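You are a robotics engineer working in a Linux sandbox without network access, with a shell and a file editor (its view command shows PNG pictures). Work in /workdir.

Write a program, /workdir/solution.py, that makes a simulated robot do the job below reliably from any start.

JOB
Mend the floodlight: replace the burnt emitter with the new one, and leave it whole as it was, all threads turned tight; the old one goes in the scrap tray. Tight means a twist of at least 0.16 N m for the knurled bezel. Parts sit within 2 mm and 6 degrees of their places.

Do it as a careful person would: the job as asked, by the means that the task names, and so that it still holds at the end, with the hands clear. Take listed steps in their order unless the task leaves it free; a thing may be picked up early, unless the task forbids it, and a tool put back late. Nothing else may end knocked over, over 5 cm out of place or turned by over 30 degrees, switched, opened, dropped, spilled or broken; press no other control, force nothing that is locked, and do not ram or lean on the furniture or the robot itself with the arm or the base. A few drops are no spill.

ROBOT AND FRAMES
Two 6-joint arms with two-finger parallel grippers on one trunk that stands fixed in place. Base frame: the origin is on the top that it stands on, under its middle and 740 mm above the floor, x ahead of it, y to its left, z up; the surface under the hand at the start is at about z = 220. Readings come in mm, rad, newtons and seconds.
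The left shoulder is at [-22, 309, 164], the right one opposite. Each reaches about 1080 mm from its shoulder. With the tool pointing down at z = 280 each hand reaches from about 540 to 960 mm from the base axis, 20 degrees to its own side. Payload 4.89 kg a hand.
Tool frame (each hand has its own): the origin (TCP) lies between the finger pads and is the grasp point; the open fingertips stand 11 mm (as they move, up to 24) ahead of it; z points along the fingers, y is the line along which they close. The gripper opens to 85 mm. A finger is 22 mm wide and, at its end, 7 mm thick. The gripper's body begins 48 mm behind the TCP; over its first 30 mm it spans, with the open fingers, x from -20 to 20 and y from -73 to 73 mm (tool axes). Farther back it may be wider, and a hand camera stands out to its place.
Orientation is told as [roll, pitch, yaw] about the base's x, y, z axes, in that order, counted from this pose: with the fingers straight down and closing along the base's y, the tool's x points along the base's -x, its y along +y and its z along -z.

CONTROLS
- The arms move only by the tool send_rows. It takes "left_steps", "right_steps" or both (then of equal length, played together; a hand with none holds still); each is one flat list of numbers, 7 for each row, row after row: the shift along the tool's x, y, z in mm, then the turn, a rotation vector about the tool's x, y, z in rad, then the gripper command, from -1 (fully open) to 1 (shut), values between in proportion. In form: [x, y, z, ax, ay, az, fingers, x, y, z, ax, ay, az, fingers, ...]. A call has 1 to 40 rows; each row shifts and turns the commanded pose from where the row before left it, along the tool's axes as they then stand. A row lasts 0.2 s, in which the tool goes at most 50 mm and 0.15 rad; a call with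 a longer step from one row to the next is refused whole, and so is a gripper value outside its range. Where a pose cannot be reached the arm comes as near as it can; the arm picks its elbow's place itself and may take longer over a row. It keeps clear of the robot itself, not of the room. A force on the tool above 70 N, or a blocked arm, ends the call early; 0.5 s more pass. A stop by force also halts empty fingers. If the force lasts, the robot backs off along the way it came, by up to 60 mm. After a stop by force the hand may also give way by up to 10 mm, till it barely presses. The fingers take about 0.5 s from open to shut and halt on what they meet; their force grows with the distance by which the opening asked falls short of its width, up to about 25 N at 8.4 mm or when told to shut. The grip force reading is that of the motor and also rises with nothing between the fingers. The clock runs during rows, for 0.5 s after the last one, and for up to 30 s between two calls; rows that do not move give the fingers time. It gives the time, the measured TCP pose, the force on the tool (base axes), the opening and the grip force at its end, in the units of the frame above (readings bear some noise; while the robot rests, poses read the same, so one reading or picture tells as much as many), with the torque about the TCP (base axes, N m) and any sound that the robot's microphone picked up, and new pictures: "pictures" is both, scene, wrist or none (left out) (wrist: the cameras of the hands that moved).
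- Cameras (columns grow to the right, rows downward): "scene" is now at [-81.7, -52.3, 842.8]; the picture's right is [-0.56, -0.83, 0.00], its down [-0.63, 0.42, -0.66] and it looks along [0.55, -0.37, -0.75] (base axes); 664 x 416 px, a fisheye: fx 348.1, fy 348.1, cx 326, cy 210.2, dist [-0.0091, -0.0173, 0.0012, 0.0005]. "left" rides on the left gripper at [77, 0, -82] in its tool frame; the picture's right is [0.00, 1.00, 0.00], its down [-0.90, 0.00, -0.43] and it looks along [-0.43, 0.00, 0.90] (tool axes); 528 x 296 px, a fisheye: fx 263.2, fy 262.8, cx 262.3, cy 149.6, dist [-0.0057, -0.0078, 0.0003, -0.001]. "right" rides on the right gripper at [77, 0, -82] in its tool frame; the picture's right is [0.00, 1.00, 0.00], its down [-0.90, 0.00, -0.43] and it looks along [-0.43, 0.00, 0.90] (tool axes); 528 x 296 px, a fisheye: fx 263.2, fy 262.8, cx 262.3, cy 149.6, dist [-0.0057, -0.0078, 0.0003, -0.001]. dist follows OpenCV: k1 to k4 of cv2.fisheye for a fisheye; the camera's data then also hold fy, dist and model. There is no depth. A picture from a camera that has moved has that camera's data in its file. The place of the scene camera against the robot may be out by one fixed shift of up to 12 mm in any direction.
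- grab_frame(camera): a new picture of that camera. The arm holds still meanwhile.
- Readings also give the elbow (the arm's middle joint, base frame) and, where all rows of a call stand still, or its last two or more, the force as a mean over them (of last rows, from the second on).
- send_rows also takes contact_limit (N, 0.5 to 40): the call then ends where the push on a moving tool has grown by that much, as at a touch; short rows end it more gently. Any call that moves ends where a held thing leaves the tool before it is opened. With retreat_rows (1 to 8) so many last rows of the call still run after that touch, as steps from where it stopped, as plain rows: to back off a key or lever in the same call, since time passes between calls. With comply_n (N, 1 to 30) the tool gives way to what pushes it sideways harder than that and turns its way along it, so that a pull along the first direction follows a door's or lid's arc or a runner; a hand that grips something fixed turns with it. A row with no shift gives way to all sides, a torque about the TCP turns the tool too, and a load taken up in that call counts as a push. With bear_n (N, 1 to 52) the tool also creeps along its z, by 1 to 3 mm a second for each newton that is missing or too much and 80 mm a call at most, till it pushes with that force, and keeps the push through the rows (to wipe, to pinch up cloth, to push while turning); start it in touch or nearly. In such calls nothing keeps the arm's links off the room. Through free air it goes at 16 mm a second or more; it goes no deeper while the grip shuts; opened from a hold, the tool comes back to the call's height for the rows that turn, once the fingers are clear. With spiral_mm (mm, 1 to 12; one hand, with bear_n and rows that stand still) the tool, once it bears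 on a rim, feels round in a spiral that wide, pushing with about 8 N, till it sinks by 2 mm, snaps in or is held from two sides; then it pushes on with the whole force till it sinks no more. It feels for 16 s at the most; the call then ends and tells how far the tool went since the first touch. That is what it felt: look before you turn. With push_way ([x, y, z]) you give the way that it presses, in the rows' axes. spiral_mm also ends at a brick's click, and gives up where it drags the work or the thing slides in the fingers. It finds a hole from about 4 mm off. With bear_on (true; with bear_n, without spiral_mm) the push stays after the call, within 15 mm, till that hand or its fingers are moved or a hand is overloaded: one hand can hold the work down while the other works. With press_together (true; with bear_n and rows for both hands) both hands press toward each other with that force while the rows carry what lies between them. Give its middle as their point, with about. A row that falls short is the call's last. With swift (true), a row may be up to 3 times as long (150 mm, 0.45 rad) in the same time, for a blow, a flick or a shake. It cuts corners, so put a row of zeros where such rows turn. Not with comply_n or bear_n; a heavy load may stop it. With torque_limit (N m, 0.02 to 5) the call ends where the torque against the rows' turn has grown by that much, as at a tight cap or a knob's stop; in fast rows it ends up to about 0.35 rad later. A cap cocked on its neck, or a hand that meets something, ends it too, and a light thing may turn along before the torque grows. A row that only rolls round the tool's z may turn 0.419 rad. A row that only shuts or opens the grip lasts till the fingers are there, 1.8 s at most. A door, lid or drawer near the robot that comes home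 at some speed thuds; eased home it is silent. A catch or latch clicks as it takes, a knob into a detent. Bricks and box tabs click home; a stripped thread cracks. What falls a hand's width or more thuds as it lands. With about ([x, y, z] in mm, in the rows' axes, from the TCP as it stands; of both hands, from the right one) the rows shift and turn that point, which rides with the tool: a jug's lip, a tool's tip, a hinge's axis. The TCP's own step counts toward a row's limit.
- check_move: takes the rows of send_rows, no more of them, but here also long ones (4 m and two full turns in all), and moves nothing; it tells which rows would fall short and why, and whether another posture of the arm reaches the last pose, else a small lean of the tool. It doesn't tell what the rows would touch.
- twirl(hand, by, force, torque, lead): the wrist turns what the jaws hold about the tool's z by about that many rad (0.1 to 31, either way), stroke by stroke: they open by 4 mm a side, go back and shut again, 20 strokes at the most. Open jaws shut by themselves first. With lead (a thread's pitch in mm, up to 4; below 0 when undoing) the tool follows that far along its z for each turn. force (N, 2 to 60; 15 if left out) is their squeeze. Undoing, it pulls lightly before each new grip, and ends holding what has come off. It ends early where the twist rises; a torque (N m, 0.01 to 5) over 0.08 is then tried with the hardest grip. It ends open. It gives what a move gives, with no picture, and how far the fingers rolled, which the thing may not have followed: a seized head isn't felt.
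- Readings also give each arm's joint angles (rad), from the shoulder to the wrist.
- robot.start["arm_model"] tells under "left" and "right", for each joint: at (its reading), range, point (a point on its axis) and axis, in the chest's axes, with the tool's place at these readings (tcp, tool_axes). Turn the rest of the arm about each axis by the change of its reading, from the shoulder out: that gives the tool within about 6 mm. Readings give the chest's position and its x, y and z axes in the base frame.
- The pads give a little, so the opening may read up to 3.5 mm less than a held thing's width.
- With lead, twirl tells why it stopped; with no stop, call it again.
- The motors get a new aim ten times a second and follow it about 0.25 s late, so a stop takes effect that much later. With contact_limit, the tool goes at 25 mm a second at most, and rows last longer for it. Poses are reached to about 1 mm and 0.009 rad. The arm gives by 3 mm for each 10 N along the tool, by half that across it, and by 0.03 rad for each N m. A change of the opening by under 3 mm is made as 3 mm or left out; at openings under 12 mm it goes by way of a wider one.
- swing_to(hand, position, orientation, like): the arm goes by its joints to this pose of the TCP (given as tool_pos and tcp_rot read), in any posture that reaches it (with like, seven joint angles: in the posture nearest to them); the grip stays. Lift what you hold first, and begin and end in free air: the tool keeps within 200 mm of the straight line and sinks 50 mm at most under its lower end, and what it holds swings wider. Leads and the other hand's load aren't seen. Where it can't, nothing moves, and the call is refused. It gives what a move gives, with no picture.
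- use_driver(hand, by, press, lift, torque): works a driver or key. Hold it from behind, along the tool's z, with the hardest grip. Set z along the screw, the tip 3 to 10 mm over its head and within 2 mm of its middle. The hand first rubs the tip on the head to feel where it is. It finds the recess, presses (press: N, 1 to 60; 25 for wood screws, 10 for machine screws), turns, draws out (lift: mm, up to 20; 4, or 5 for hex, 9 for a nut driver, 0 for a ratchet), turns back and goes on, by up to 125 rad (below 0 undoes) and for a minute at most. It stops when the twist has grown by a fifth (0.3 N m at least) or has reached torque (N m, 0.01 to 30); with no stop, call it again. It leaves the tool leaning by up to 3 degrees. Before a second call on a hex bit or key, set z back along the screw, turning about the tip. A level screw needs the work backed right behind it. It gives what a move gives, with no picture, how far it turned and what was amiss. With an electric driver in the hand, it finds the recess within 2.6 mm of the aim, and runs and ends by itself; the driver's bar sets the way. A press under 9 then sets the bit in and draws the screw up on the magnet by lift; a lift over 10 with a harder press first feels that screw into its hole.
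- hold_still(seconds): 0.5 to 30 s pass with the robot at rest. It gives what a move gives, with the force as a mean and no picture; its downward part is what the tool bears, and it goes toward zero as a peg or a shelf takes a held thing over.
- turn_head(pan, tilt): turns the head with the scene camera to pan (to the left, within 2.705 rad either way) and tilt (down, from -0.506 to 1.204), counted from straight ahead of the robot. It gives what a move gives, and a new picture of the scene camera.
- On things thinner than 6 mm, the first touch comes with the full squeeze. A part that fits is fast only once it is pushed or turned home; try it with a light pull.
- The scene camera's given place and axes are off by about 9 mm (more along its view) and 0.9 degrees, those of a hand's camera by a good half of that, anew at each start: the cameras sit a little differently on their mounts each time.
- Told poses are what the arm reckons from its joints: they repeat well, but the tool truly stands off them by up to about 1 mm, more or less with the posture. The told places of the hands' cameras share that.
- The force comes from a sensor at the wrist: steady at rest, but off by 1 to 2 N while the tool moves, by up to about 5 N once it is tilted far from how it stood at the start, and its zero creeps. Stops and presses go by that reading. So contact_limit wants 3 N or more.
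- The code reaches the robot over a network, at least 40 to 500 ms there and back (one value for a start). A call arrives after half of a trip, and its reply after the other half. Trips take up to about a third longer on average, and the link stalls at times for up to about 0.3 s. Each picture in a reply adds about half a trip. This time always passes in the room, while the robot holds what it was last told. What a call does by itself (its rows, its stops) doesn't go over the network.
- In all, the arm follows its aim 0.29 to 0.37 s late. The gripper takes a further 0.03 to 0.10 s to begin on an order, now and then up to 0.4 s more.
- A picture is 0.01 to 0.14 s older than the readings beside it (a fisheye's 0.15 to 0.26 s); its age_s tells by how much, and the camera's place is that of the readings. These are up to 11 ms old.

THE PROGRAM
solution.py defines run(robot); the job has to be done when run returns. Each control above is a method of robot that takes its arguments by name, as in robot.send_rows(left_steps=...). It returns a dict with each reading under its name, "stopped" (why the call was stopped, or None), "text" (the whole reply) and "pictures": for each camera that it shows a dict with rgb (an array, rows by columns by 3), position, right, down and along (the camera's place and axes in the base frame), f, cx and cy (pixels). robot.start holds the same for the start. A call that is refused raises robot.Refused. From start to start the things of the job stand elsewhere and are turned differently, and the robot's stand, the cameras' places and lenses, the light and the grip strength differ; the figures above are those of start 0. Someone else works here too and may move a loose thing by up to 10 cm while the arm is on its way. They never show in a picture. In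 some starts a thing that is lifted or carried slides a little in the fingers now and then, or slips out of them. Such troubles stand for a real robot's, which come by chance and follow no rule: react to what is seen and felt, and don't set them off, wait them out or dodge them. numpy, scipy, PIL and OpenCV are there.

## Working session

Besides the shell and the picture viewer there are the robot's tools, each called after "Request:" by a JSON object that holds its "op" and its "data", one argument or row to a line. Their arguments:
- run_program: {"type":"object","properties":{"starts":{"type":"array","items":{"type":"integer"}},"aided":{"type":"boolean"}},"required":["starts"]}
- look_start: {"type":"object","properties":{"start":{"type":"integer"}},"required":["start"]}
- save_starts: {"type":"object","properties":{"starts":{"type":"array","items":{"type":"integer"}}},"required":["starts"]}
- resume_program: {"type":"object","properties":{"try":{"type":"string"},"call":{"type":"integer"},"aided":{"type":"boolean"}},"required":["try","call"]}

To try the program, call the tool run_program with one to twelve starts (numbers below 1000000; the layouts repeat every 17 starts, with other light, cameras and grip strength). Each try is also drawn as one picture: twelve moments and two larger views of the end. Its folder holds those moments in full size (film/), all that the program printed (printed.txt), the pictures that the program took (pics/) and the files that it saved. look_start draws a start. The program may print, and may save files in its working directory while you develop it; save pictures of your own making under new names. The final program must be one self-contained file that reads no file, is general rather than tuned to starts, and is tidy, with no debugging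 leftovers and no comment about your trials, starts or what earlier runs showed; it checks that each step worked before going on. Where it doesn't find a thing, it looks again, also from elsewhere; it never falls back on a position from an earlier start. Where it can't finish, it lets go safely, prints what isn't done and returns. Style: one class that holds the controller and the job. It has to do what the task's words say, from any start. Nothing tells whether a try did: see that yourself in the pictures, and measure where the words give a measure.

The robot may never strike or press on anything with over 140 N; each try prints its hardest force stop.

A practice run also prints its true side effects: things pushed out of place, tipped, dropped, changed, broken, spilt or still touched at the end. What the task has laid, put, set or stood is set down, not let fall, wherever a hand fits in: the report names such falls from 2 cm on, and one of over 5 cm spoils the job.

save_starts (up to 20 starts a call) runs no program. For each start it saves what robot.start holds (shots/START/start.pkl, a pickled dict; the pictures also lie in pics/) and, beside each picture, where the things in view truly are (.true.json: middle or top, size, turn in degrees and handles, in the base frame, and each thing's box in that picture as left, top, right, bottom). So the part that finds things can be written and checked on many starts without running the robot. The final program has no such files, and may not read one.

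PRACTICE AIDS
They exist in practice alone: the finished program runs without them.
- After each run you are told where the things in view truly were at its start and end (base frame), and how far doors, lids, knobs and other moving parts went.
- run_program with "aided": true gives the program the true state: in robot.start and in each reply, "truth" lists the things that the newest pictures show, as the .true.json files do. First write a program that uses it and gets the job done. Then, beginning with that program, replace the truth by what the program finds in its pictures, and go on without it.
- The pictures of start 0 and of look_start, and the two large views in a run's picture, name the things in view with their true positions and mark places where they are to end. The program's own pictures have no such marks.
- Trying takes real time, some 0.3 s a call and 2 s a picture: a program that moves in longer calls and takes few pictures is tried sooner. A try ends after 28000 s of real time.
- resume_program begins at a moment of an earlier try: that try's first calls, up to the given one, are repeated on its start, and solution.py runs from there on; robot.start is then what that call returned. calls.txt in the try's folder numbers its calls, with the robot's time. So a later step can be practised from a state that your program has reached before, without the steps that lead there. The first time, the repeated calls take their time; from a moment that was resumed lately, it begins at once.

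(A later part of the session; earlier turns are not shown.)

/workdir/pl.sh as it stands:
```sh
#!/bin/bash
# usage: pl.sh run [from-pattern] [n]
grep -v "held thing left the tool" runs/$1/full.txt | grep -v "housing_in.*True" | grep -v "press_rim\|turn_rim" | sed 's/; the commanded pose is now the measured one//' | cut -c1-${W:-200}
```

```bash
cd /workdir; W=220 ./pl.sh 049_start15 | sed -n '1,90p'
```

```text
#11 p3 25s survey(False) -> [3] 
#29 p9 50s find_floodlight() -> None <[ 158.  -121.6   -0. ] y156.5 t0.0> mount [-5.5  1.1 -3.7] [-0.3  0.8  0.5]
#38 p12 70s survey(False) -> [3] 
#44 p14 91s locate(new emitter) -> <[140.8  32.4   4.9] y-179.0 t12.4> flo[160,-122,39]-24/0 knu[160,-122,72]-24/0 len[160,-122,78]-24/0 bur[160,-122,77]-24/0 emi[142,34,12]-179/13
#109 p21 228s unscrew() -> None 
#116 p23 238s locate(bezel) -> <[ 157.7 -125.3   60.1] y156.2 t0.1> flo[159,-125,39]-24/0 knu[159,-125,76]-20/0 len[159,-125,78]-24/0 bur[159,-125,77]-24/0 emi[142,34,12]-179/13
#125 p25 252s close_on(bezel, <[ 157.7 -125.3   60.1] y156.2 t0.1>, 60) -> view [ 157.6 -125.1   88.3] F[-0.4, 0.7, 2.9] T0.0 w60.0
#126 p25 255s ease_up() -> None [ 157.4 -125.1   93.8] F[0.0, 0.4, -0.9] T-0.01 w60.0
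#126 p25 255s take(bezel, <[ 157.7 -125.3   60.1] y156.2 t0.1>) -> None 
#130 p26 260s look_past_load() -> view <[  0.3  -1.5 -28.1] y-99.2 t0.5>
#133 p26 272s touch_down(<[ 277.6 -120.3   28.1] y-57.0 t179.5>) -> 0.19 [ 277.5 -120.1   28.3] F[0.0, -0.3, 0.4] T0.0 w60.0
#136 p26 277s stand(<[ 276.  -120.     0.1] y156.1 t0.1>, 4) -> True 
#136 p26 277s set_aside() -> None 
#143 p28 286s locate(lens plate) -> <[ 156.6 -124.7   71.8] y156.1 t0.2> flo[158,-124,39]-24/0 knu[278,-119,16]-14/0 len[159,-125,78]-24/0 bur[159,-125,77]-24/0 emi[142,34,12]-179/13
#152 p30 300s close_on(lens plate, <[ 156.6 -124.7   71.8] y156.1 t0.2>, 48) -> view [ 157.2 -124.6   95.1] F[0.2, -0.2, 0.2] T0.02 w47.5
#153 p30 302s ease_up() -> None [ 157.2 -124.1  100.7] F[-0.3, -0.2, -0.5] T-0.02 w47.5
stub_is_gone True flo[158,-125,39]-24/0 knu[278,-119,16]-14/0 len[158,-125,83]-24/0 bur[159,-125,76]-24/0 emi[142,34,12]-179/13
#154 p31 302s take(lens plate, <[ 156.6 -124.7   71.8] y156.1 t0.2>) -> None 
#158 p32 310s look_past_load() -> view <[  0.2   1.3 -23.2] y8.6 t0.5>
#161 p32 322s touch_down(<[223.   60.9  23.3] y166.0 t179.5>) -> 0.01 [222.6  60.9  23.3] F[0.1, 0.1, 0.3] T0.0 w47.5
#164 p32 327s stand(<[222.   60.    0.1] y156.3 t0.3>, 4) -> True 
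#164 p32 327s set_aside() -> None 
#174 p35 338s survey(False) -> [3] 
#174 p35 338s locate_tray() -> None 
#180 p37 348s locate(burnt emitter) -> <[ 156.7 -124.8   68.4] y-24.6 t0.1> flo[158,-125,39]-24/0 knu[278,-119,16]-14/0 len[224,60,6]-24/0 bur[159,-125,76]-24/0 emi[142,34,12]-179/13
#189 p39 361s close_on(burnt emitter, <[ 156.7 -124.8   68.4] y-24.6 t0.1>, 8) -> view [ 156.5 -124.4   97.2] F[0.5, 0.6, 0.1] T0.0 w7.9
#190 p39 364s ease_up() -> None [ 156.6 -124.3  103.5] F[0.0, 0.3, -0.7] T0.0 w7.9
#190 p39 364s take(burnt emitter, <[ 156.7 -124.8   68.4] y-24.6 t0.1>, False) -> None 
#194 p40 370s look_past_load() -> view <[  0.9  -1.5 -31.8] y27.0 t0.2>
#197 p40 383s touch_down(<[ 226.5 -301.2   35.9] y-125.8 t179.9>) -> -0.00 [ 226.9 -301.9   35.9] F[-0.2, 0.1, 0.9] T0.0 w7.9
#200 p40 388s stand(<[ 225.4 -302.5    4.1] y-43.5 t0.3>, 10) -> True 
#207 p42 396s locate(burnt emitter) -> <[ 225.7 -303.3    4. ] y-43.2 t0.5> flo[158,-125,39]-24/0 knu[278,-119,16]-14/0 len[224,60,6]-24/0 bur[227,-303,12]-43/0 emi[142,34,12]-179/13
#207 p42 396s scrap() -> None 
#213 p44 410s locate(new emitter) -> <[140.7  32.6   4.8] y-178.9 t12.6> flo[158,-125,39]-24/0 knu[278,-119,16]-14/0 len[224,60,6]-24/0 bur[227,-303,12]-43/0 emi[142,34,12]-179/13
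#222 p46 426s close_on(new emitter, <[140.7  32.6   4.8] y-178.9 t12.6>, 8) -> view [137.8  37.6  33.4] F[0.2, 0.3, 0.7] T-0.02 w7.9
#223 p46 429s ease_up() -> None [137.9  37.7  39. ] F[0.1, 0.2, 0.0] T-0.02 w7.9
#223 p46 429s take(new emitter, <[140.7  32.6   4.8] y-178.9 t12.6>, True) -> None 
#227 p47 438s look_past_load() -> view <[ -0.2   1.3 -35. ] y-25.3 t0.6>
#229 p48 441s look_past_load() -> view <[ -0.4   0.8 -34.9] y-26.3 t0.8>
#233 p48 450s touch_down(<[ 156.7 -125.1  104.5] y-173.7 t179.2>) -> 2.85 [ 156.5 -124.9  107.3] F[0.6, -0.1, 0.6] T0.0 w7.9
#236 p49 454s look_past_load() -> view <[ -0.5   0.8 -34.9] y-26.0 t1.0>
#240 p49 464s touch_down(<[ 155.7 -125.   104.4] y-154.0 t179.0>) -> 2.97 [ 155.5 -125.   107.4] F[-0.3, 0.2, 0.1] T-0.01 w7.9
#243 p50 468s look_past_load() -> view <[ -0.6   0.8 -34.9] y-25.5 t1.5>
#247 p50 478s touch_down(<[ 157.4 -124.8  104.4] y-135.4 t178.5>) -> 2.48 [ 157.9 -125.4  106.9] F[0.4, 0.4, 0.4] T0.01 w7.9
#249 p50 481s seat(new emitter) -> None 
#257 p52 492s housing_in([2], 18) -> False <[ 156.2 -124.8    0. ] y156.0 t0.0>
#266 p55 504s survey(False) -> [3] 
#272 p57 516s locate(new emitter) -> <[ 155.  -125.7   72. ] y153.4 t2.0> flo[158,-125,39]-24/0 knu[278,-119,16]-14/0 len[224,60,6]-24/0 bur[227,-303,12]-43/0 emi[155,-126,81]-28/14
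#278 p59 525s locate(lens plate) -> <[221.7  60.4   0.1] y156.4 t0.1> flo[158,-125,39]-24/0 knu[278,-119,16]-14/0 len[224,60,6]-24/0 bur[227,-303,12]-43/0 emi[155,-126,81]-28/14
#287 p61 540s close_on(lens plate, <[221.7  60.4   0.1] y156.4 t0.1>, 48) -> view [222.   60.8  23. ] F[-0.3, -0.2, 3.0] T0.02 w48.0
#288 p61 543s ease_up() -> None [221.9  61.1  28. ] F[0.2, 0.3, -0.4] T0.0 w48.0
#288 p61 543s take(lens plate, <[221.7  60.4   0.1] y156.4 t0.1>, True) -> None 
#292 p62 549s look_past_load() -> view <[ -0.3   1.1 -22.7] y107.4 t0.4>
#294 p63 552s look_past_load() -> view <[ -0.8   1.2 -22.7] y107.5 t0.6>
#298 p63 560s touch_down(<[ 157.7 -125.4   95.2] y130.9 t179.4>) -> 15.77 [ 157.8 -126.1  111. ] F[0.2, 0.3, 1.0] T0.01 w48.0
#301 p64 564s look_past_load() -> view <[ -0.8   1.2 -22.7] y107.4 t0.6>
#305 p64 572s touch_down(<[ 157.1 -126.    95.2] y139.8 t179.4>) -> 15.83 [ 156.8 -126.8  111. ] F[-0.1, 0.7, 1.1] T0.02 w48.0
#308 p65 576s look_past_load() -> view <[ -0.8   1.1 -22.6] y107.3 t0.6>
#312 p65 585s touch_down(<[ 158.3 -124.6   95.1] y124.6 t179.4>) -> 16.46 [ 158.2 -125.9  111.6] F[-0.1, 0.0, 1.4] T-0.01 w48.0
#315 p66 589s look_past_load() -> view <[ -0.4   1.3 -22.5] y107.5 t0.6>
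#319 p66 597s touch_down(<[ 156.9 -125.    95. ] y125.7 t179.4>) -> 16.15 [ 156.9 -125.9  111.2] F[-0.3, 0.7, 1.3] T0.01 w48.0
#322 p67 601s look_past_load() -> view <[ -0.7   1.1 -22.5] y107.5 t0.7>
#326 p67 609s touch_down(<[ 158.4 -125.9   95. ] y114.9 t179.3>) -> 16.30 [ 158.7 -126.7  111.3] F[-0.6, 0.4, 1.3] T0.0 w48.0
#327 seat(lens plate) !! the lens plate doesn't go on | 
Trouble: the lens plate doesn't go on.
#330 p68 616s look_past_load() -> view <[ -0.9   1.3 -22.5] y107.3 t0.7>
#333 p68 628s touch_down(<[187.3  59.6  22.7] y4.6 t179.2>) -> 0.62 [187.   59.1  23.3] F[-0.1, 0.1, 0.1] T0.01 w48.0
#336 p68 632s stand(<[186.   60.    0.2] y156.2 t0.4>, 4) -> True 
#336 p68 632s set_aside() -> None 
#343 p70 641s locate(lens plate) -> <[185.8  59.6  -0.3] y156.4 t1.0> flo[158,-125,39]-24/0 knu[278,-119,16]-14/0 len[188,60,6]-24/0 bur[227,-303,12]-43/0 emi[155,-126,81]-29/14
#352 p72 657s close_on(lens plate, <[185.8  59.6  -0.3] y156.4 t1.0>, 48) -> view [186.7  59.8  22.7] F[0.0, 0.1, 0.1] T0.01 w48.0
#353 p72 660s ease_up() -> None [186.3  59.7  27.8] F[0.1, -0.1, -0.4] T0.0 w48.0
#353 p72 660s take(lens plate, <[185.8  59.6  -0.3] y156.4 t1.0>, True) -> None 
#357 p73 667s look_past_load() -> view <[  0.6  -1.5 -23. ] y-112.6 t1.1>
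#359 p74 670s look_past_load() -> view <[  0.1  -1.5 -23. ] y-112.6 t1.3>
#363 p74 678s touch_down(<[ 156.4 -127.    95.5] y113.6 t178.7>) -> 15.22 [ 156.  -126.6  110.7] F[-0.3, 0.1, 1.4] T0.01 w47.5
#366 p75 682s look_past_load() -> view <[  0.7  -1.6 -23. ] y-112.8 t1.2>
#370 p75 690s touch_down(<[ 156.7 -125.5   95.4] y120.4 t178.8>) -> 15.46 [ 156.9 -125.7  110.9] F[-0.6, 0.2, 0.6] T0.0 w47.5
#373 p76 694s look_past_load() -> view <[ -0.1  -1.5 -23. ] y-112.9 t1.2>
#377 p76 702s touch_down(<[ 156.2 -127.8   95.5] y153.0 t178.8>) -> 15.58 [ 155.9 -128.1  111.1] F[-0.3, 0.5, 1.1] T0.0 w47.5
#380 p77 706s look_past_load() -> view <[  0.6  -1.5 -23. ] y-112.9 t1.1>
#384 p77 714s touch_down(<[ 157.2 -126.7   95.5] y151.5 t178.9>) -> 15.63 [ 157.2 -126.6  111.1] F[-0.3, 0.2, 0.8] T0.02 w47.5
#387 p78 718s look_past_load() -> view <[  0.   -1.5 -23. ] y-113.0 t1.2>
#391 p78 726s touch_down(<[ 155.4 -126.8   95.5] y157.3 t178.8>) -> 15.39 [ 156.1 -126.3  110.9] F[-0.5, 0.1, 0.5] T0.02 w47.5
#392 seat(lens plate) !! the lens plate doesn't go on | 
Trouble: the lens plate doesn't go on.
#395 p79 732s look_past_load() -> view <[ -0.   -1.5 -25.2] y-114.8 t2.5>
#398 p79 744s touch_down(<[187.5  61.   25.5] y-78.8 t177.5>) -> 0.96 [186.6  60.4  26.5] F[0.0, 0.2, -0.2] T0.0 w47.5
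#401 p79 749s stand(<[186.1  60.    0.4] y155.3 t0.9>, 4) -> True 
#401 p79 749s set_aside() -> None 
```

```bash
cd /workdir; W=220 ./pl.sh 049_start7 | sed -n '1,30p'; echo; W=220 ./pl.sh 049_start12 | grep -A32 "seat(new"; echo;  W=220 ./pl.sh 049_start14 | grep -A32 "seat(new"
```

```text
#12 p3 27s survey(False) -> [3] 
#30 p9 58s find_floodlight() -> None <[ 67.5 102.7  -0. ] y67.4 t0.0> mount [ 2.  -2.7 -7.7] [-0.7 -0.8 -0.1]
#39 p12 73s survey(False) -> [3] 
#45 p14 95s locate(new emitter) -> <[ 145.9 -116.6    4.8] y-169.6 t12.0> flo[67,105,39]-113/0 knu[67,105,72]-113/0 len[67,105,78]-113/0 bur[67,105,77]-113/0 emi[144,-114,12]-169/12
#111 p21 231s unscrew() -> None 
#118 p23 242s locate(bezel) -> <[71.9 89.1 60.3] y70.0 t0.8> flo[71,91,39]-110/0 knu[71,91,76]-99/0 len[71,91,78]-110/0 bur[71,91,77]-110/0 emi[144,-114,12]-169/12
#127 p25 257s close_on(bezel, <[71.9 89.1 60.3] y70.0 t0.8>, 60) -> view [71.9 89.4 88.9] F[-0.5, -0.1, 1.1] T0.01 w59.3
#128 p25 260s ease_up() -> None [72.1 89.6 94.2] F[-0.2, -0.6, -0.8] T0.0 w59.3
#128 p25 260s take(bezel, <[71.9 89.1 60.3] y70.0 t0.8>) -> None 
#132 p26 265s look_past_load() -> view <[  1.7   0.8 -28.3] y-151.0 t1.7>
#135 p26 277s touch_down(<[186.1 115.6  29. ] y-128.7 t179.0>) -> -0.01 [185.9 115.7  29. ] F[0.0, -0.2, 0.8] T0.0 w59.3
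#138 p26 282s stand(<[185.7 114.3   0.7] y70.1 t1.4>, 4) -> True 
#138 p26 282s set_aside() -> None 
#145 p28 290s locate(lens plate) -> <[72.2 88.9 72.3] y70.2 t0.5> flo[72,90,39]-110/0 knu[186,116,16]-106/0 len[72,91,78]-110/0 bur[72,91,77]-110/0 emi[144,-114,12]-169/12
#154 p30 305s close_on(lens plate, <[72.2 88.9 72.3] y70.2 t0.5>, 48) -> view [72.4 89.  95.2] F[0.3, 0.1, -0.4] T0.01 w48.0
#155 p30 307s ease_up() -> None [ 72.7  88.6 100.8] F[-0.5, -0.5, 0.1] T-0.01 w48.0
stub_is_gone True flo[72,90,39]-110/0 knu[186,116,16]-106/0 len[73,89,83]-110/1 bur[73,90,76]-110/0 emi[144,-114,12]-169/12
#156 p31 307s take(lens plate, <[72.2 88.9 72.3] y70.2 t0.5>) -> None 
#277 set_aside() !! the place is out of reach | 
Trouble: the place is out of reach.
#397 set_aside() !! the place is out of reach | 
Trouble: the place is out of reach.
#517 set_aside() !! the place is out of reach | 
Trouble: the place is out of reach.
#637 set_aside() !! the place is out of reach | 
Trouble: the place is out of reach.
#757 set_aside() !! the place is out of reach | 
Trouble: the place is out of reach.
#877 set_aside() !! the place is out of reach | 
Trouble: the place is out of reach.

#269 p52 435s seat(new emitter) -> None 
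#277 p54 444s locate(new emitter) -> <[ 168.9 -196.6   70. ] y-164.2 t0.5> flo[169,-196,39]-164/0 knu[277,-135,16]-153/0 len[292,-228,6]-104/0 bur[254,-367,12]-145/0 emi[168,-196,77]-165/0
#283 p56 451s locate(lens plate) -> <[ 291.9 -229.1   -0.7] y-104.2 t1.0> flo[169,-196,39]-164/0 knu[277,-135,16]-153/0 len[292,-228,6]-104/0 bur[254,-367,12]-145/0 emi[168,-196,77]-165/0
#292 p58 465s close_on(lens plate, <[ 291.9 -229.1   -0.7] y-104.2 t1.0>, 48) -> view [ 292.4 -229.2   22.5] F[-0.3, -0.5, 0.8] T0.01 w47.3
#293 p58 467s ease_up() -> None [ 292.5 -229.    28.6] F[0.0, -0.4, -0.6] T-0.01 w47.3
#293 p58 467s take(lens plate, <[ 291.9 -229.1   -0.7] y-104.2 t1.0>, True) -> None 
#297 p59 472s look_past_load() -> view <[  1.    1.1 -24.9] y28.3 t2.5>
#299 p60 474s look_past_load() -> view <[  1.4   1.5 -24.8] y28.2 t2.5>
#303 p60 482s touch_down(<[ 170.  -195.3   97.4] y-141.8 t177.5>) -> 9.34 [ 169.3 -195.2  106.7] F[0.0, -0.4, 1.5] T0.02 w47.3
#306 p61 486s look_past_load() -> view <[  1.    1.4 -24.7] y28.2 t2.4>
#310 p61 494s touch_down(<[ 170.7 -195.6   97.3] y-132.4 t177.6>) -> 9.60 [ 170.3 -196.2  106.9] F[-0.2, 0.0, 1.1] T0.01 w47.3
#313 p62 498s look_past_load() -> view <[  0.6   1.2 -24.6] y28.2 t2.2>
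#317 p62 506s touch_down(<[ 168.6 -195.4   97.1] y-119.8 t177.8>) -> 9.27 [ 167.8 -195.1  106.4] F[-0.3, -0.6, 1.5] T0.01 w47.3
#320 p63 510s look_past_load() -> view <[  0.8   1.2 -24.5] y28.0 t2.3>
#324 p63 518s touch_down(<[ 169.5 -196.4   97. ] y-127.7 t177.7>) -> 9.66 [ 169.6 -196.7  106.7] F[0.1, -0.4, 1.6] T0.0 w47.3
#327 p64 522s look_past_load() -> view <[  0.8   1.1 -24.4] y28.0 t2.3>
#331 p64 530s touch_down(<[ 169.8 -194.7   97. ] y-130.6 t177.7>) -> 9.62 [ 169.3 -194.7  106.6] F[0.1, -0.2, 1.2] T0.01 w47.3
#332 seat(lens plate) !! the lens plate doesn't go on | 
Trouble: the lens plate doesn't go on.
#336 p65 538s look_past_load() -> view <[  0.6   1.3 -24.3] y27.7 t1.8>
#339 p65 549s touch_down(<[204.2  43.3  24.8] y149.1 t178.4>) -> -1.29 [204.6  42.6  23.5] F[0.1, 0.3, 1.1] T0.01 w47.3
#342 p65 554s stand(<[204.   41.9   0.5] y-163.9 t1.2>, 4) -> True 
#342 p65 554s set_aside() -> None 
#349 p67 561s locate(lens plate) -> <[206.3  40.8   0.3] y-164.5 t0.5> flo[169,-196,39]-164/0 knu[277,-135,16]-153/0 len[206,42,6]-165/0 bur[254,-367,12]-145/0 emi[168,-196,77]-165/0
#358 p69 574s close_on(lens plate, <[206.3  40.8   0.3] y-164.5 t0.5>, 48) -> view [206.6  40.7  23.6] F[0.0, -0.3, 0.8] T0.01 w47.9
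#359 p69 576s ease_up() -> None [206.5  40.8  29.2] F[-0.2, -0.2, -0.2] T-0.01 w47.9
#359 p69 576s take(lens plate, <[206.3  40.8   0.3] y-164.5 t0.5>, True) -> None 
#363 p70 583s look_past_load() -> view <[ -0.    0.4 -23.2] y-72.7 t0.6>
#365 p71 586s look_past_load() -> view <[  0.5   0.5 -23.2] y-72.8 t0.6>
#369 p71 596s touch_down(<[ 169.  -196.1   95.7] y3.7 t179.4>) -> 0.03 [ 168.8 -195.9   95.7] F[0.1, -0.4, 1.5] T0.01 w47.9
#371 p71 599s seat(lens plate) -> None 
#379 p73 607s locate(lens plate) -> <[ 169.2 -195.4   72.5] y-163.5 t0.1> flo[169,-195,39]-164/0 knu[277,-135,16]-153/0 len[169,-195,78]-164/0 bur[254,-367,12]-145/0 emi[168,-195,77]-164/0
#385 p75 615s locate(bezel) -> <[ 277.6 -136.3    0.3] y-170.1 t0.5> flo[169,-195,39]-164/0 knu[277,-135,16]-153/0 len[169,-195,78]-164/0 bur[254,-367,12]-145/0 emi[168,-195,77]-164/0

#238 p48 386s seat(new emitter) -> None 
#246 p50 394s locate(new emitter) -> <[ 194.9 -197.3   69.5] y110.2 t0.3> flo[197,-197,39]-70/0 knu[295,-262,16]-47/0 len[296,-119,6]10/0 bur[270,-404,12]-110/0 emi[196,-196,77]-70/0
#252 p52 401s locate(lens plate) -> <[ 294.7 -120.4    0.8] y-169.9 t0.7> flo[197,-197,39]-70/0 knu[295,-262,16]-47/0 len[296,-119,6]10/0 bur[270,-404,12]-110/0 emi[196,-196,77]-70/0
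#261 p54 415s close_on(lens plate, <[ 294.7 -120.4    0.8] y-169.9 t0.7>, 48) -> view [ 295.1 -120.1   24. ] F[-0.6, -0.4, 0.4] T-0.03 w48.1
#262 p54 417s ease_up() -> None [ 294.8 -120.1   29.6] F[-0.2, -0.8, -0.6] T-0.04 w48.1
#262 p54 417s take(lens plate, <[ 294.7 -120.4    0.8] y-169.9 t0.7>, True) -> None 
#266 p55 423s look_past_load() -> view <[  0.8  -1.6 -21.3] y-158.4 t1.0>
#268 p56 426s look_past_load() -> view <[  0.7  -1.3 -21.5] y-158.6 t1.3>
#272 p56 433s touch_down(<[ 196.5 -196.7   94. ] y-110.8 t178.7>) -> 14.13 [ 196.6 -196.9  108.1] F[-0.5, -0.5, 0.6] T-0.01 w48.1
#275 p57 436s look_past_load() -> view <[  0.9  -0.9 -21.6] y-158.5 t1.3>
#279 p57 444s touch_down(<[ 196.2 -195.7   94.1] y-111.3 t178.7>) -> 13.33 [ 196.9 -195.3  107.4] F[-0.4, 0.1, 0.9] T-0.02 w48.1
#282 p58 447s look_past_load() -> view <[  0.8  -1.5 -21.7] y-158.4 t1.3>
#286 p58 454s touch_down(<[ 196.7 -197.5   94.2] y-119.4 t178.7>) -> 13.68 [ 196.2 -197.2  107.9] F[-1.0, -0.2, 0.6] T0.0 w48.1
#289 p59 458s look_past_load() -> view <[  1.   -1.2 -21.9] y-158.3 t1.0>
#293 p59 465s touch_down(<[ 197.3 -196.5   94.4] y-107.6 t179.0>) -> 13.55 [ 197.7 -196.2  107.9] F[-0.6, -0.5, 0.4] T-0.03 w48.1
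#296 p60 468s look_past_load() -> view <[  1.   -1.5 -22. ] y-158.4 t1.1>
#300 p60 475s touch_down(<[ 195.7 -196.4   94.5] y-126.0 t178.9>) -> 13.51 [ 196.  -196.6  108. ] F[-0.5, -0.6, 0.4] T-0.04 w48.1
#301 seat(lens plate) !! the lens plate doesn't go on | 
Trouble: the lens plate doesn't go on.
#304 p61 481s look_past_load() -> view <[  0.7  -1.8 -22.1] y-158.2 t1.1>
#307 p61 492s touch_down(<[ 294.6 -118.    22.2] y-13.3 t178.8>) -> 1.90 [ 295.3 -118.3   24.1] F[-0.4, -0.2, 1.0] T-0.03 w48.1
#310 p61 496s stand(<[ 294.  -120.     0.1] y150.0 t0.3>, 4) -> True 
#310 p61 496s set_aside() -> None 
#318 p63 504s locate(lens plate) -> <[ 294.9 -120.7    0.5] y150.3 t0.4> flo[197,-197,39]-70/0 knu[295,-262,16]-47/0 len[296,-120,6]-30/0 bur[270,-404,12]-110/0 emi[196,-196,77]-70/0
#327 p65 519s close_on(lens plate, <[ 294.9 -120.7    0.5] y150.3 t0.4>, 48) -> view [ 294.8 -121.5   23.9] F[-0.7, -0.2, 0.2] T0.0 w47.5
#328 p65 521s ease_up() -> None [ 294.5 -121.2   29.4] F[-0.9, -0.3, -1.2] T-0.05 w47.5
#328 p65 521s take(lens plate, <[ 294.9 -120.7    0.5] y150.3 t0.4>, True) -> None 
#332 p66 526s look_past_load() -> view <[ -0.1  -0.2 -23.5] y-117.9 t0.4>
#334 p67 529s look_past_load() -> view <[  0.5  -0.  -23.5] y-117.6 t0.4>
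#338 p67 539s touch_down(<[ 195.5 -197.2   96. ] y-32.0 t179.6>) -> -0.34 [ 195.4 -198.    95.7] F[-0.6, -0.2, 0.9] T0.01 w47.5
#340 p67 542s seat(lens plate) -> None 
#348 p69 550s locate(lens plate) -> <[ 195.4 -197.5   72.4] y109.3 t0.5> flo[197,-197,39]-70/0 knu[295,-262,16]-47/0 len[196,-196,78]-71/0 bur[270,-404,12]-110/0 emi[196,-196,77]-71/0
#354 p71 557s locate(bezel) -> <[ 294.2 -263.3    0.5] y60.1 t0.6> flo[197,-197,39]-70/0 knu[295,-262,16]-47/0 len[196,-196,78]-71/0 bur[270,-404,12]-110/0 emi[196,-196,77]-71/0
```

```bash
cd /workdir; cat t9.py; cat lib.py | head -40; diff <(sed -n '/def match_held/,/def calibrate/p' src_v42/c_vision.py) <(sed -n '/def match_held/,/def calibrate/p' src/c_vision.py); sed -n '/def look_past_load/,/def views_of/p' src_v42/f_looking.py;  diff src_v42/b_shapes.py src/b_shapes.py
```

```text
from lib import *
import sys,glob
np.set_printoptions(suppress=True,precision=1,linewidth=200)
L=pickle.load(open(glob.glob(f'runs/{sys.argv[1]}')[0]+'/log.pkl','rb'))
P={p.name:p for p in SHAPES}
ims=[]
for i in map(int,sys.argv[2:]):
    e=L[i-1]; n=L[i] if i<len(L) else e
    v=view_of(e,e['mount'],3)
    part=P[e['held']]
    hold=n['hold'] if n['held']==e['held'] else e['hold']
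    pose=e['tool']@hold
    print(i,e['tool'][:3,3],np.degrees(tilt_of(e['tool']@DOWN)).round(1),(DOWN@hold)[:3,3],support([v],SHAPES[part],pose).round(2),[(t['name'][:4],t['centre'],t['yaw'],t['tilt']) for t in e['truth'] if t['name'] in('emitter','knurled bezel','floodlight housing')])
    ims.append(overlay(v,SHAPES[part],pose,half=75,sc=3))
sheet(ims,3)
for f in 'a_geometry b_shapes c_vision d_bench'.split(): exec(compile(open(f'/workdir/src/{f}.py').read(),f,'exec'))
import data,pickle,time
def view_of(e,mount=np.eye(4),margin=8):
    cov=[apply(e['tool'],b) for b in finger_boxes(e['opening'])]+list(e.get('covers',[]))
    return covered(make_view(e['picture'],mount),cov,margin)
def overlay(v,shape,pose,half=70,sc=3):
    _,uv,n=edges_in(v,shape,pose)
    c=project(v,apply(pose,shape.edges[:,:3].mean(0))).astype(int)-half
    c=np.clip(c,-290,500)
    pad=np.pad(v.image.astype(np.uint8),((300,400),(300,400),(0,0)))
    im=cv2.resize(pad[300+c[1]:300+c[1]+2*half,300+c[0]:300+c[0]+2*half],None,fx=sc,fy=sc,interpolation=cv2.INTER_CUBIC)[...,::-1].copy()
    if len(uv):
        off,w=edge_offsets(v,uv,n,1.5)
        for p,o,ww in zip(uv,off,w):
            q=(p-c+.5)*sc-.5
            cv2.circle(im,(int(q[0]*16),int(q[1]*16)),12,(0,255,0) if abs(o)<.6 and ww>.4 else (0,0,255),-1,cv2.LINE_AA,4)
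    return im
def sheet(ims,cols,out='/workdir/v/a.png'):
    ims=list(ims)
    while len(ims)%cols: ims.append(ims[0]*0)
    cv2.imwrite(out,np.vstack([np.hstack(ims[i:i+cols]) for i in range(0,len(ims),cols)]))
0a1,16
> def match_held(view, shape, tool, hold, slides):
>     """The pose of a part in the fingers, which may have slid along them by one of these lengths.
> 
>     One view tells little of its distance, so it counts as having slid only where that
>     explains why it shows off its place along the tool's x.
>     """
>     choices = []
>     for slide in slides:
>         guesses = [backed(tool, -slide) @ hold @ standing(0, 0, 0, yaw) for yaw in (0, -0.12, 0.12)]
>         pose = best_fit([view], shape, guesses[:1] + best_poses([view], shape, guesses, 6, 1.5)[:1], HELD)
>         doubt = 0.08 * abs((inverse(tool) @ pose - hold)[0, 3]) + 0.08 * (slide != 0)
>         choices.append((support([view], shape, pose) - doubt, pose))
>     return max(choices, key=lambda choice: choice[0])[1]
> 
> 
> def calibrate(views, shape, guess):
    def look_past_load(self):
        """Measures how the part sits in the fingers, and gives the view of what lies beyond it."""
        view, shape = self.look(), SHAPES[self.held]
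        guesses = [raised(self.tool() @ self.hold @ standing(0, 0, 0, yaw), z)
                   for z in (0, -3, -6, 3) for yaw in (0, -0.12, 0.12)]
        guesses = guesses[:1] + best_poses([view], shape, guesses, 6, 1.5)[:3]
        pose = best_fit([view], shape, guesses, HELD)
        if support([view], shape, pose) < 0.25:
            raise RuntimeError(f"the {self.held.name} sits askew in the fingers")
        self.hold = inverse(self.tool()) @ pose
        return covered(view, [apply(pose, body_points(self.held))])

    def views_of(self, place, count, height=125.0):
45,46c45,46
<     np.vstack([circle(23, 3), circle(3.9, 15), *[circle(1.9, 3, *pin) for pin in PINS],
<                *[circle(3.55, 3.4, *led) for led in LEDS]]),
---
>     np.vstack([circle(23, 3), circle(23, 0), circle(3.9, 15), *[circle(3.55, 3.4, *led) for led in LEDS],
>                *[circle(1.9, z, *pin) for pin in PINS for z in (0, 3)]]),
49c49
<     np.vstack([circle(24, 11), circle(24, 0), circle(4.6, 11),
---
>     np.vstack([circle(24, 11), circle(24, 0), circle(4.6, 11), circle(4.6, 0),
56,63c56,63
< # seat: the height of its underside on the housing. width: where the fingers take it.
< # depth: the TCP's height over its underside in that grip. opening: of the fingers going in.
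< Part = namedtuple("Part", "name radius height seat width depth opening")
< HOUSING = Part("housing", 44, 78, 0, 58, 0, 85)
< BURNT = Part("burnt emitter", 23, 15, 69.5, 8, 29, 24)
< NEW = Part("new emitter", 23, 15, 69.5, 8, 29, 24)
< LENS = Part("lens plate", 24, 11, 72.5, 48, 23, 62)
< BEZEL = Part("bezel", 30, 32, 56, 60, 28, 74)
---
> # seat: the height of its underside on the housing. width: where the fingers take it from above.
> # depth: the TCP's height over its underside in that grip. waist: the height of a grip across its rim.
> Part = namedtuple("Part", "name radius height seat width depth waist")
> HOUSING = Part("housing", 44, 78, 0, 0, 0, 0)
> BURNT = Part("burnt emitter", 23, 15, 69.5, 8, 29, 1.5)
> NEW = Part("new emitter", 23, 15, 69.5, 8, 29, 1.5)
> LENS = Part("lens plate", 24, 11, 72.5, 48, 23, 5.5)
> BEZEL = Part("bezel", 30, 32, 56, 60, 28, 22)
112a113,123
> def wrist_points(tool, arm_base):
>     """Points around the three joints of the wrist, in the base frame."""
>     joint = apply(tool, (0, 0, -242))
>     x, y = joint[:2] - arm_base[:2]
>     bearing = np.arctan2(y, x) + 134 / np.hypot(x, y)
>     axle = np.array([-np.sin(bearing), np.cos(bearing), 0])
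>     link = np.cross(axle, tool[:3, 2])
>     link *= 100 / np.linalg.norm(link)
>     return np.vstack([joint + offset + box(*3 * [(-50, 50)]) for offset in (0, link, link + 127 * axle)])
> 
> 
114a126,135
> 
> 
> def middle_of(part, pose):
>     return apply(pose, (0, 0, part.height / 2))
> 
> 
> def resting(part, pose, place):
>     """The part turned as in that pose, with its middle over the place and its lowest point on it."""
>     lowest = apply(pose, body_points(part))[:, 2].min()
>     return rigid(place - np.array([*middle_of(part, pose)[:2], lowest])) @ pose
```

```bash
cd /workdir; python3 t9.py 049_start15 46 47 48 49 50 39; cp v/a.png v/b.png;  python3 t9.py 049_start14 54 55 56 65 66 67;  cp v/a.png v/c.png; python3 t9.py 049_start12 58 59 60 69 70 71
```

```text
46 [137.8  37.6  33.4] 13.0 [  0.   -0.5 -29. ] 0.7 [('floo', [158.0, -125.0, 39.0], -24.0, 0), ('emit', [142.0, 34.0, 12.0], -179.0, 12), ('knur', [278.0, -119.0, 16.0], -14.0, 0)]
47 [ 197.2 -122.1  137.3] 0.4 [ -0.2   1.3 -35. ] 0.56 [('floo', [158.0, -125.0, 39.0], -24.0, 0), ('emit', [196.0, -122.0, 115.0], -24.0, 0), ('knur', [278.0, -119.0, 16.0], -14.0, 0)]
48 [ 155.8 -124.6  139.2] 0.3 [ -0.4   0.8 -34.9] 0.45 [('floo', [158.0, -125.0, 39.0], -24.0, 0), ('emit', [154.0, -125.0, 118.0], -25.0, 1), ('knur', [278.0, -119.0, 16.0], -14.0, 0)]
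49 [ 156.5 -125.   138.5] 0.3 [ -0.5   0.8 -34.9] 0.43 [('floo', [158.0, -125.0, 39.0], -24.0, 0), ('emit', [155.0, -125.0, 117.0], -24.0, 0), ('knur', [278.0, -119.0, 16.0], -14.0, 0)]
50 [ 156.7 -124.2  138.4] 0.5 [ -0.5   0.8 -34.9] 0.46 [('floo', [158.0, -125.0, 39.0], -24.0, 0), ('emit', [155.0, -124.0, 117.0], -25.0, 1), ('knur', [278.0, -119.0, 16.0], -14.0, 0)]
39 [ 156.5 -124.4   97.2] 0.3 [  0.7  -1.2 -28.8] 0.5 [('floo', [158.0, -125.0, 39.0], -24.0, 0), ('emit', [142.0, 34.0, 12.0], -179.0, 13), ('knur', [278.0, -119.0, 16.0], -14.0, 0)]
54 [ 295.1 -120.1   24. ] 0.7 [  0.1  -1.4 -23.1] 0.86 [('floo', [197.0, -197.0, 39.0], -70.0, 0), ('emit', [196.0, -196.0, 77.0], -70.0, 0), ('knur', [295.0, -262.0, 16.0], -47.0, 0)]
55 [ 195.6 -237.7  132.5] 0.1 [  0.8  -1.6 -21.3] 0.86 [('floo', [197.0, -197.0, 39.0], -70.0, 0), ('emit', [196.0, -196.0, 77.0], -70.0, 0), ('knur', [295.0, -262.0, 16.0], -47.0, 0)]
56 [ 196.6 -198.2  133.4] 0.9 [  0.7  -1.3 -21.5] 0.77 [('floo', [197.0, -197.0, 39.0], -70.0, 0), ('emit', [196.0, -196.0, 77.0], -70.0, 0), ('knur', [295.0, -262.0, 16.0], -47.0, 0)]
65 [ 294.8 -121.5   23.9] 0.6 [ -0.6  -1.3 -23.4] 0.83 [('floo', [197.0, -197.0, 39.0], -70.0, 0), ('emit', [196.0, -196.0, 77.0], -70.0, 0), ('knur', [295.0, -262.0, 16.0], -47.0, 0)]
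66 [ 168.9 -228.9  132.4] 0.1 [ -0.1  -0.2 -23.5] 0.8 [('floo', [197.0, -197.0, 39.0], -70.0, 0), ('emit', [196.0, -196.0, 77.0], -70.0, 0), ('knur', [295.0, -262.0, 16.0], -47.0, 0)]
67 [ 195.5 -199.   133.8] 0.5 [ -0.1  -0.2 -23.5] 0.68 [('floo', [197.0, -197.0, 39.0], -70.0, 0), ('emit', [196.0, -196.0, 77.0], -70.0, 0), ('knur', [295.0, -262.0, 16.0], -47.0, 0)]
58 [ 292.4 -229.2   22.5] 0.8 [  0.9   1.3 -23. ] 0.72 [('floo', [169.0, -196.0, 39.0], -164.0, 0), ('emit', [168.0, -196.0, 77.0], -165.0, 0), ('knur', [277.0, -135.0, 16.0], -153.0, 0)]
59 [ 131.3 -187.7  132.9] 0.3 [  1.    1.1 -24.9] 0.77 [('floo', [169.0, -196.0, 39.0], -164.0, 0), ('emit', [168.0, -196.0, 77.0], -165.0, 0), ('knur', [277.0, -135.0, 16.0], -153.0, 0)]
60 [ 169.5 -195.4  133.7] 0.9 [  1.4   1.5 -24.8] 0.72 [('floo', [169.0, -196.0, 39.0], -164.0, 0), ('emit', [168.0, -196.0, 77.0], -165.0, 0), ('knur', [277.0, -135.0, 16.0], -153.0, 0)]
69 [206.6  40.7  23.6] 0.4 [  0.3   0.4 -23.2] 0.68 [('floo', [169.0, -196.0, 39.0], -164.0, 0), ('emit', [168.0, -196.0, 77.0], -165.0, 0), ('knur', [277.0, -135.0, 16.0], -153.0, 0)]
70 [ 169.1 -236.1  132.5] 0.4 [ -0.    0.4 -23.2] 0.83 [('floo', [169.0, -196.0, 39.0], -164.0, 0), ('emit', [168.0, -196.0, 77.0], -165.0, 0), ('knur', [277.0, -135.0, 16.0], -153.0, 0)]
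71 [ 169.  -195.4  132.7] 0.3 [ -0.    0.4 -23.2] 0.72 [('floo', [169.0, -196.0, 39.0], -164.0, 0), ('emit', [168.0, -196.0, 77.0], -165.0, 0), ('knur', [277.0, -135.0, 16.0], -153.0, 0)]
```

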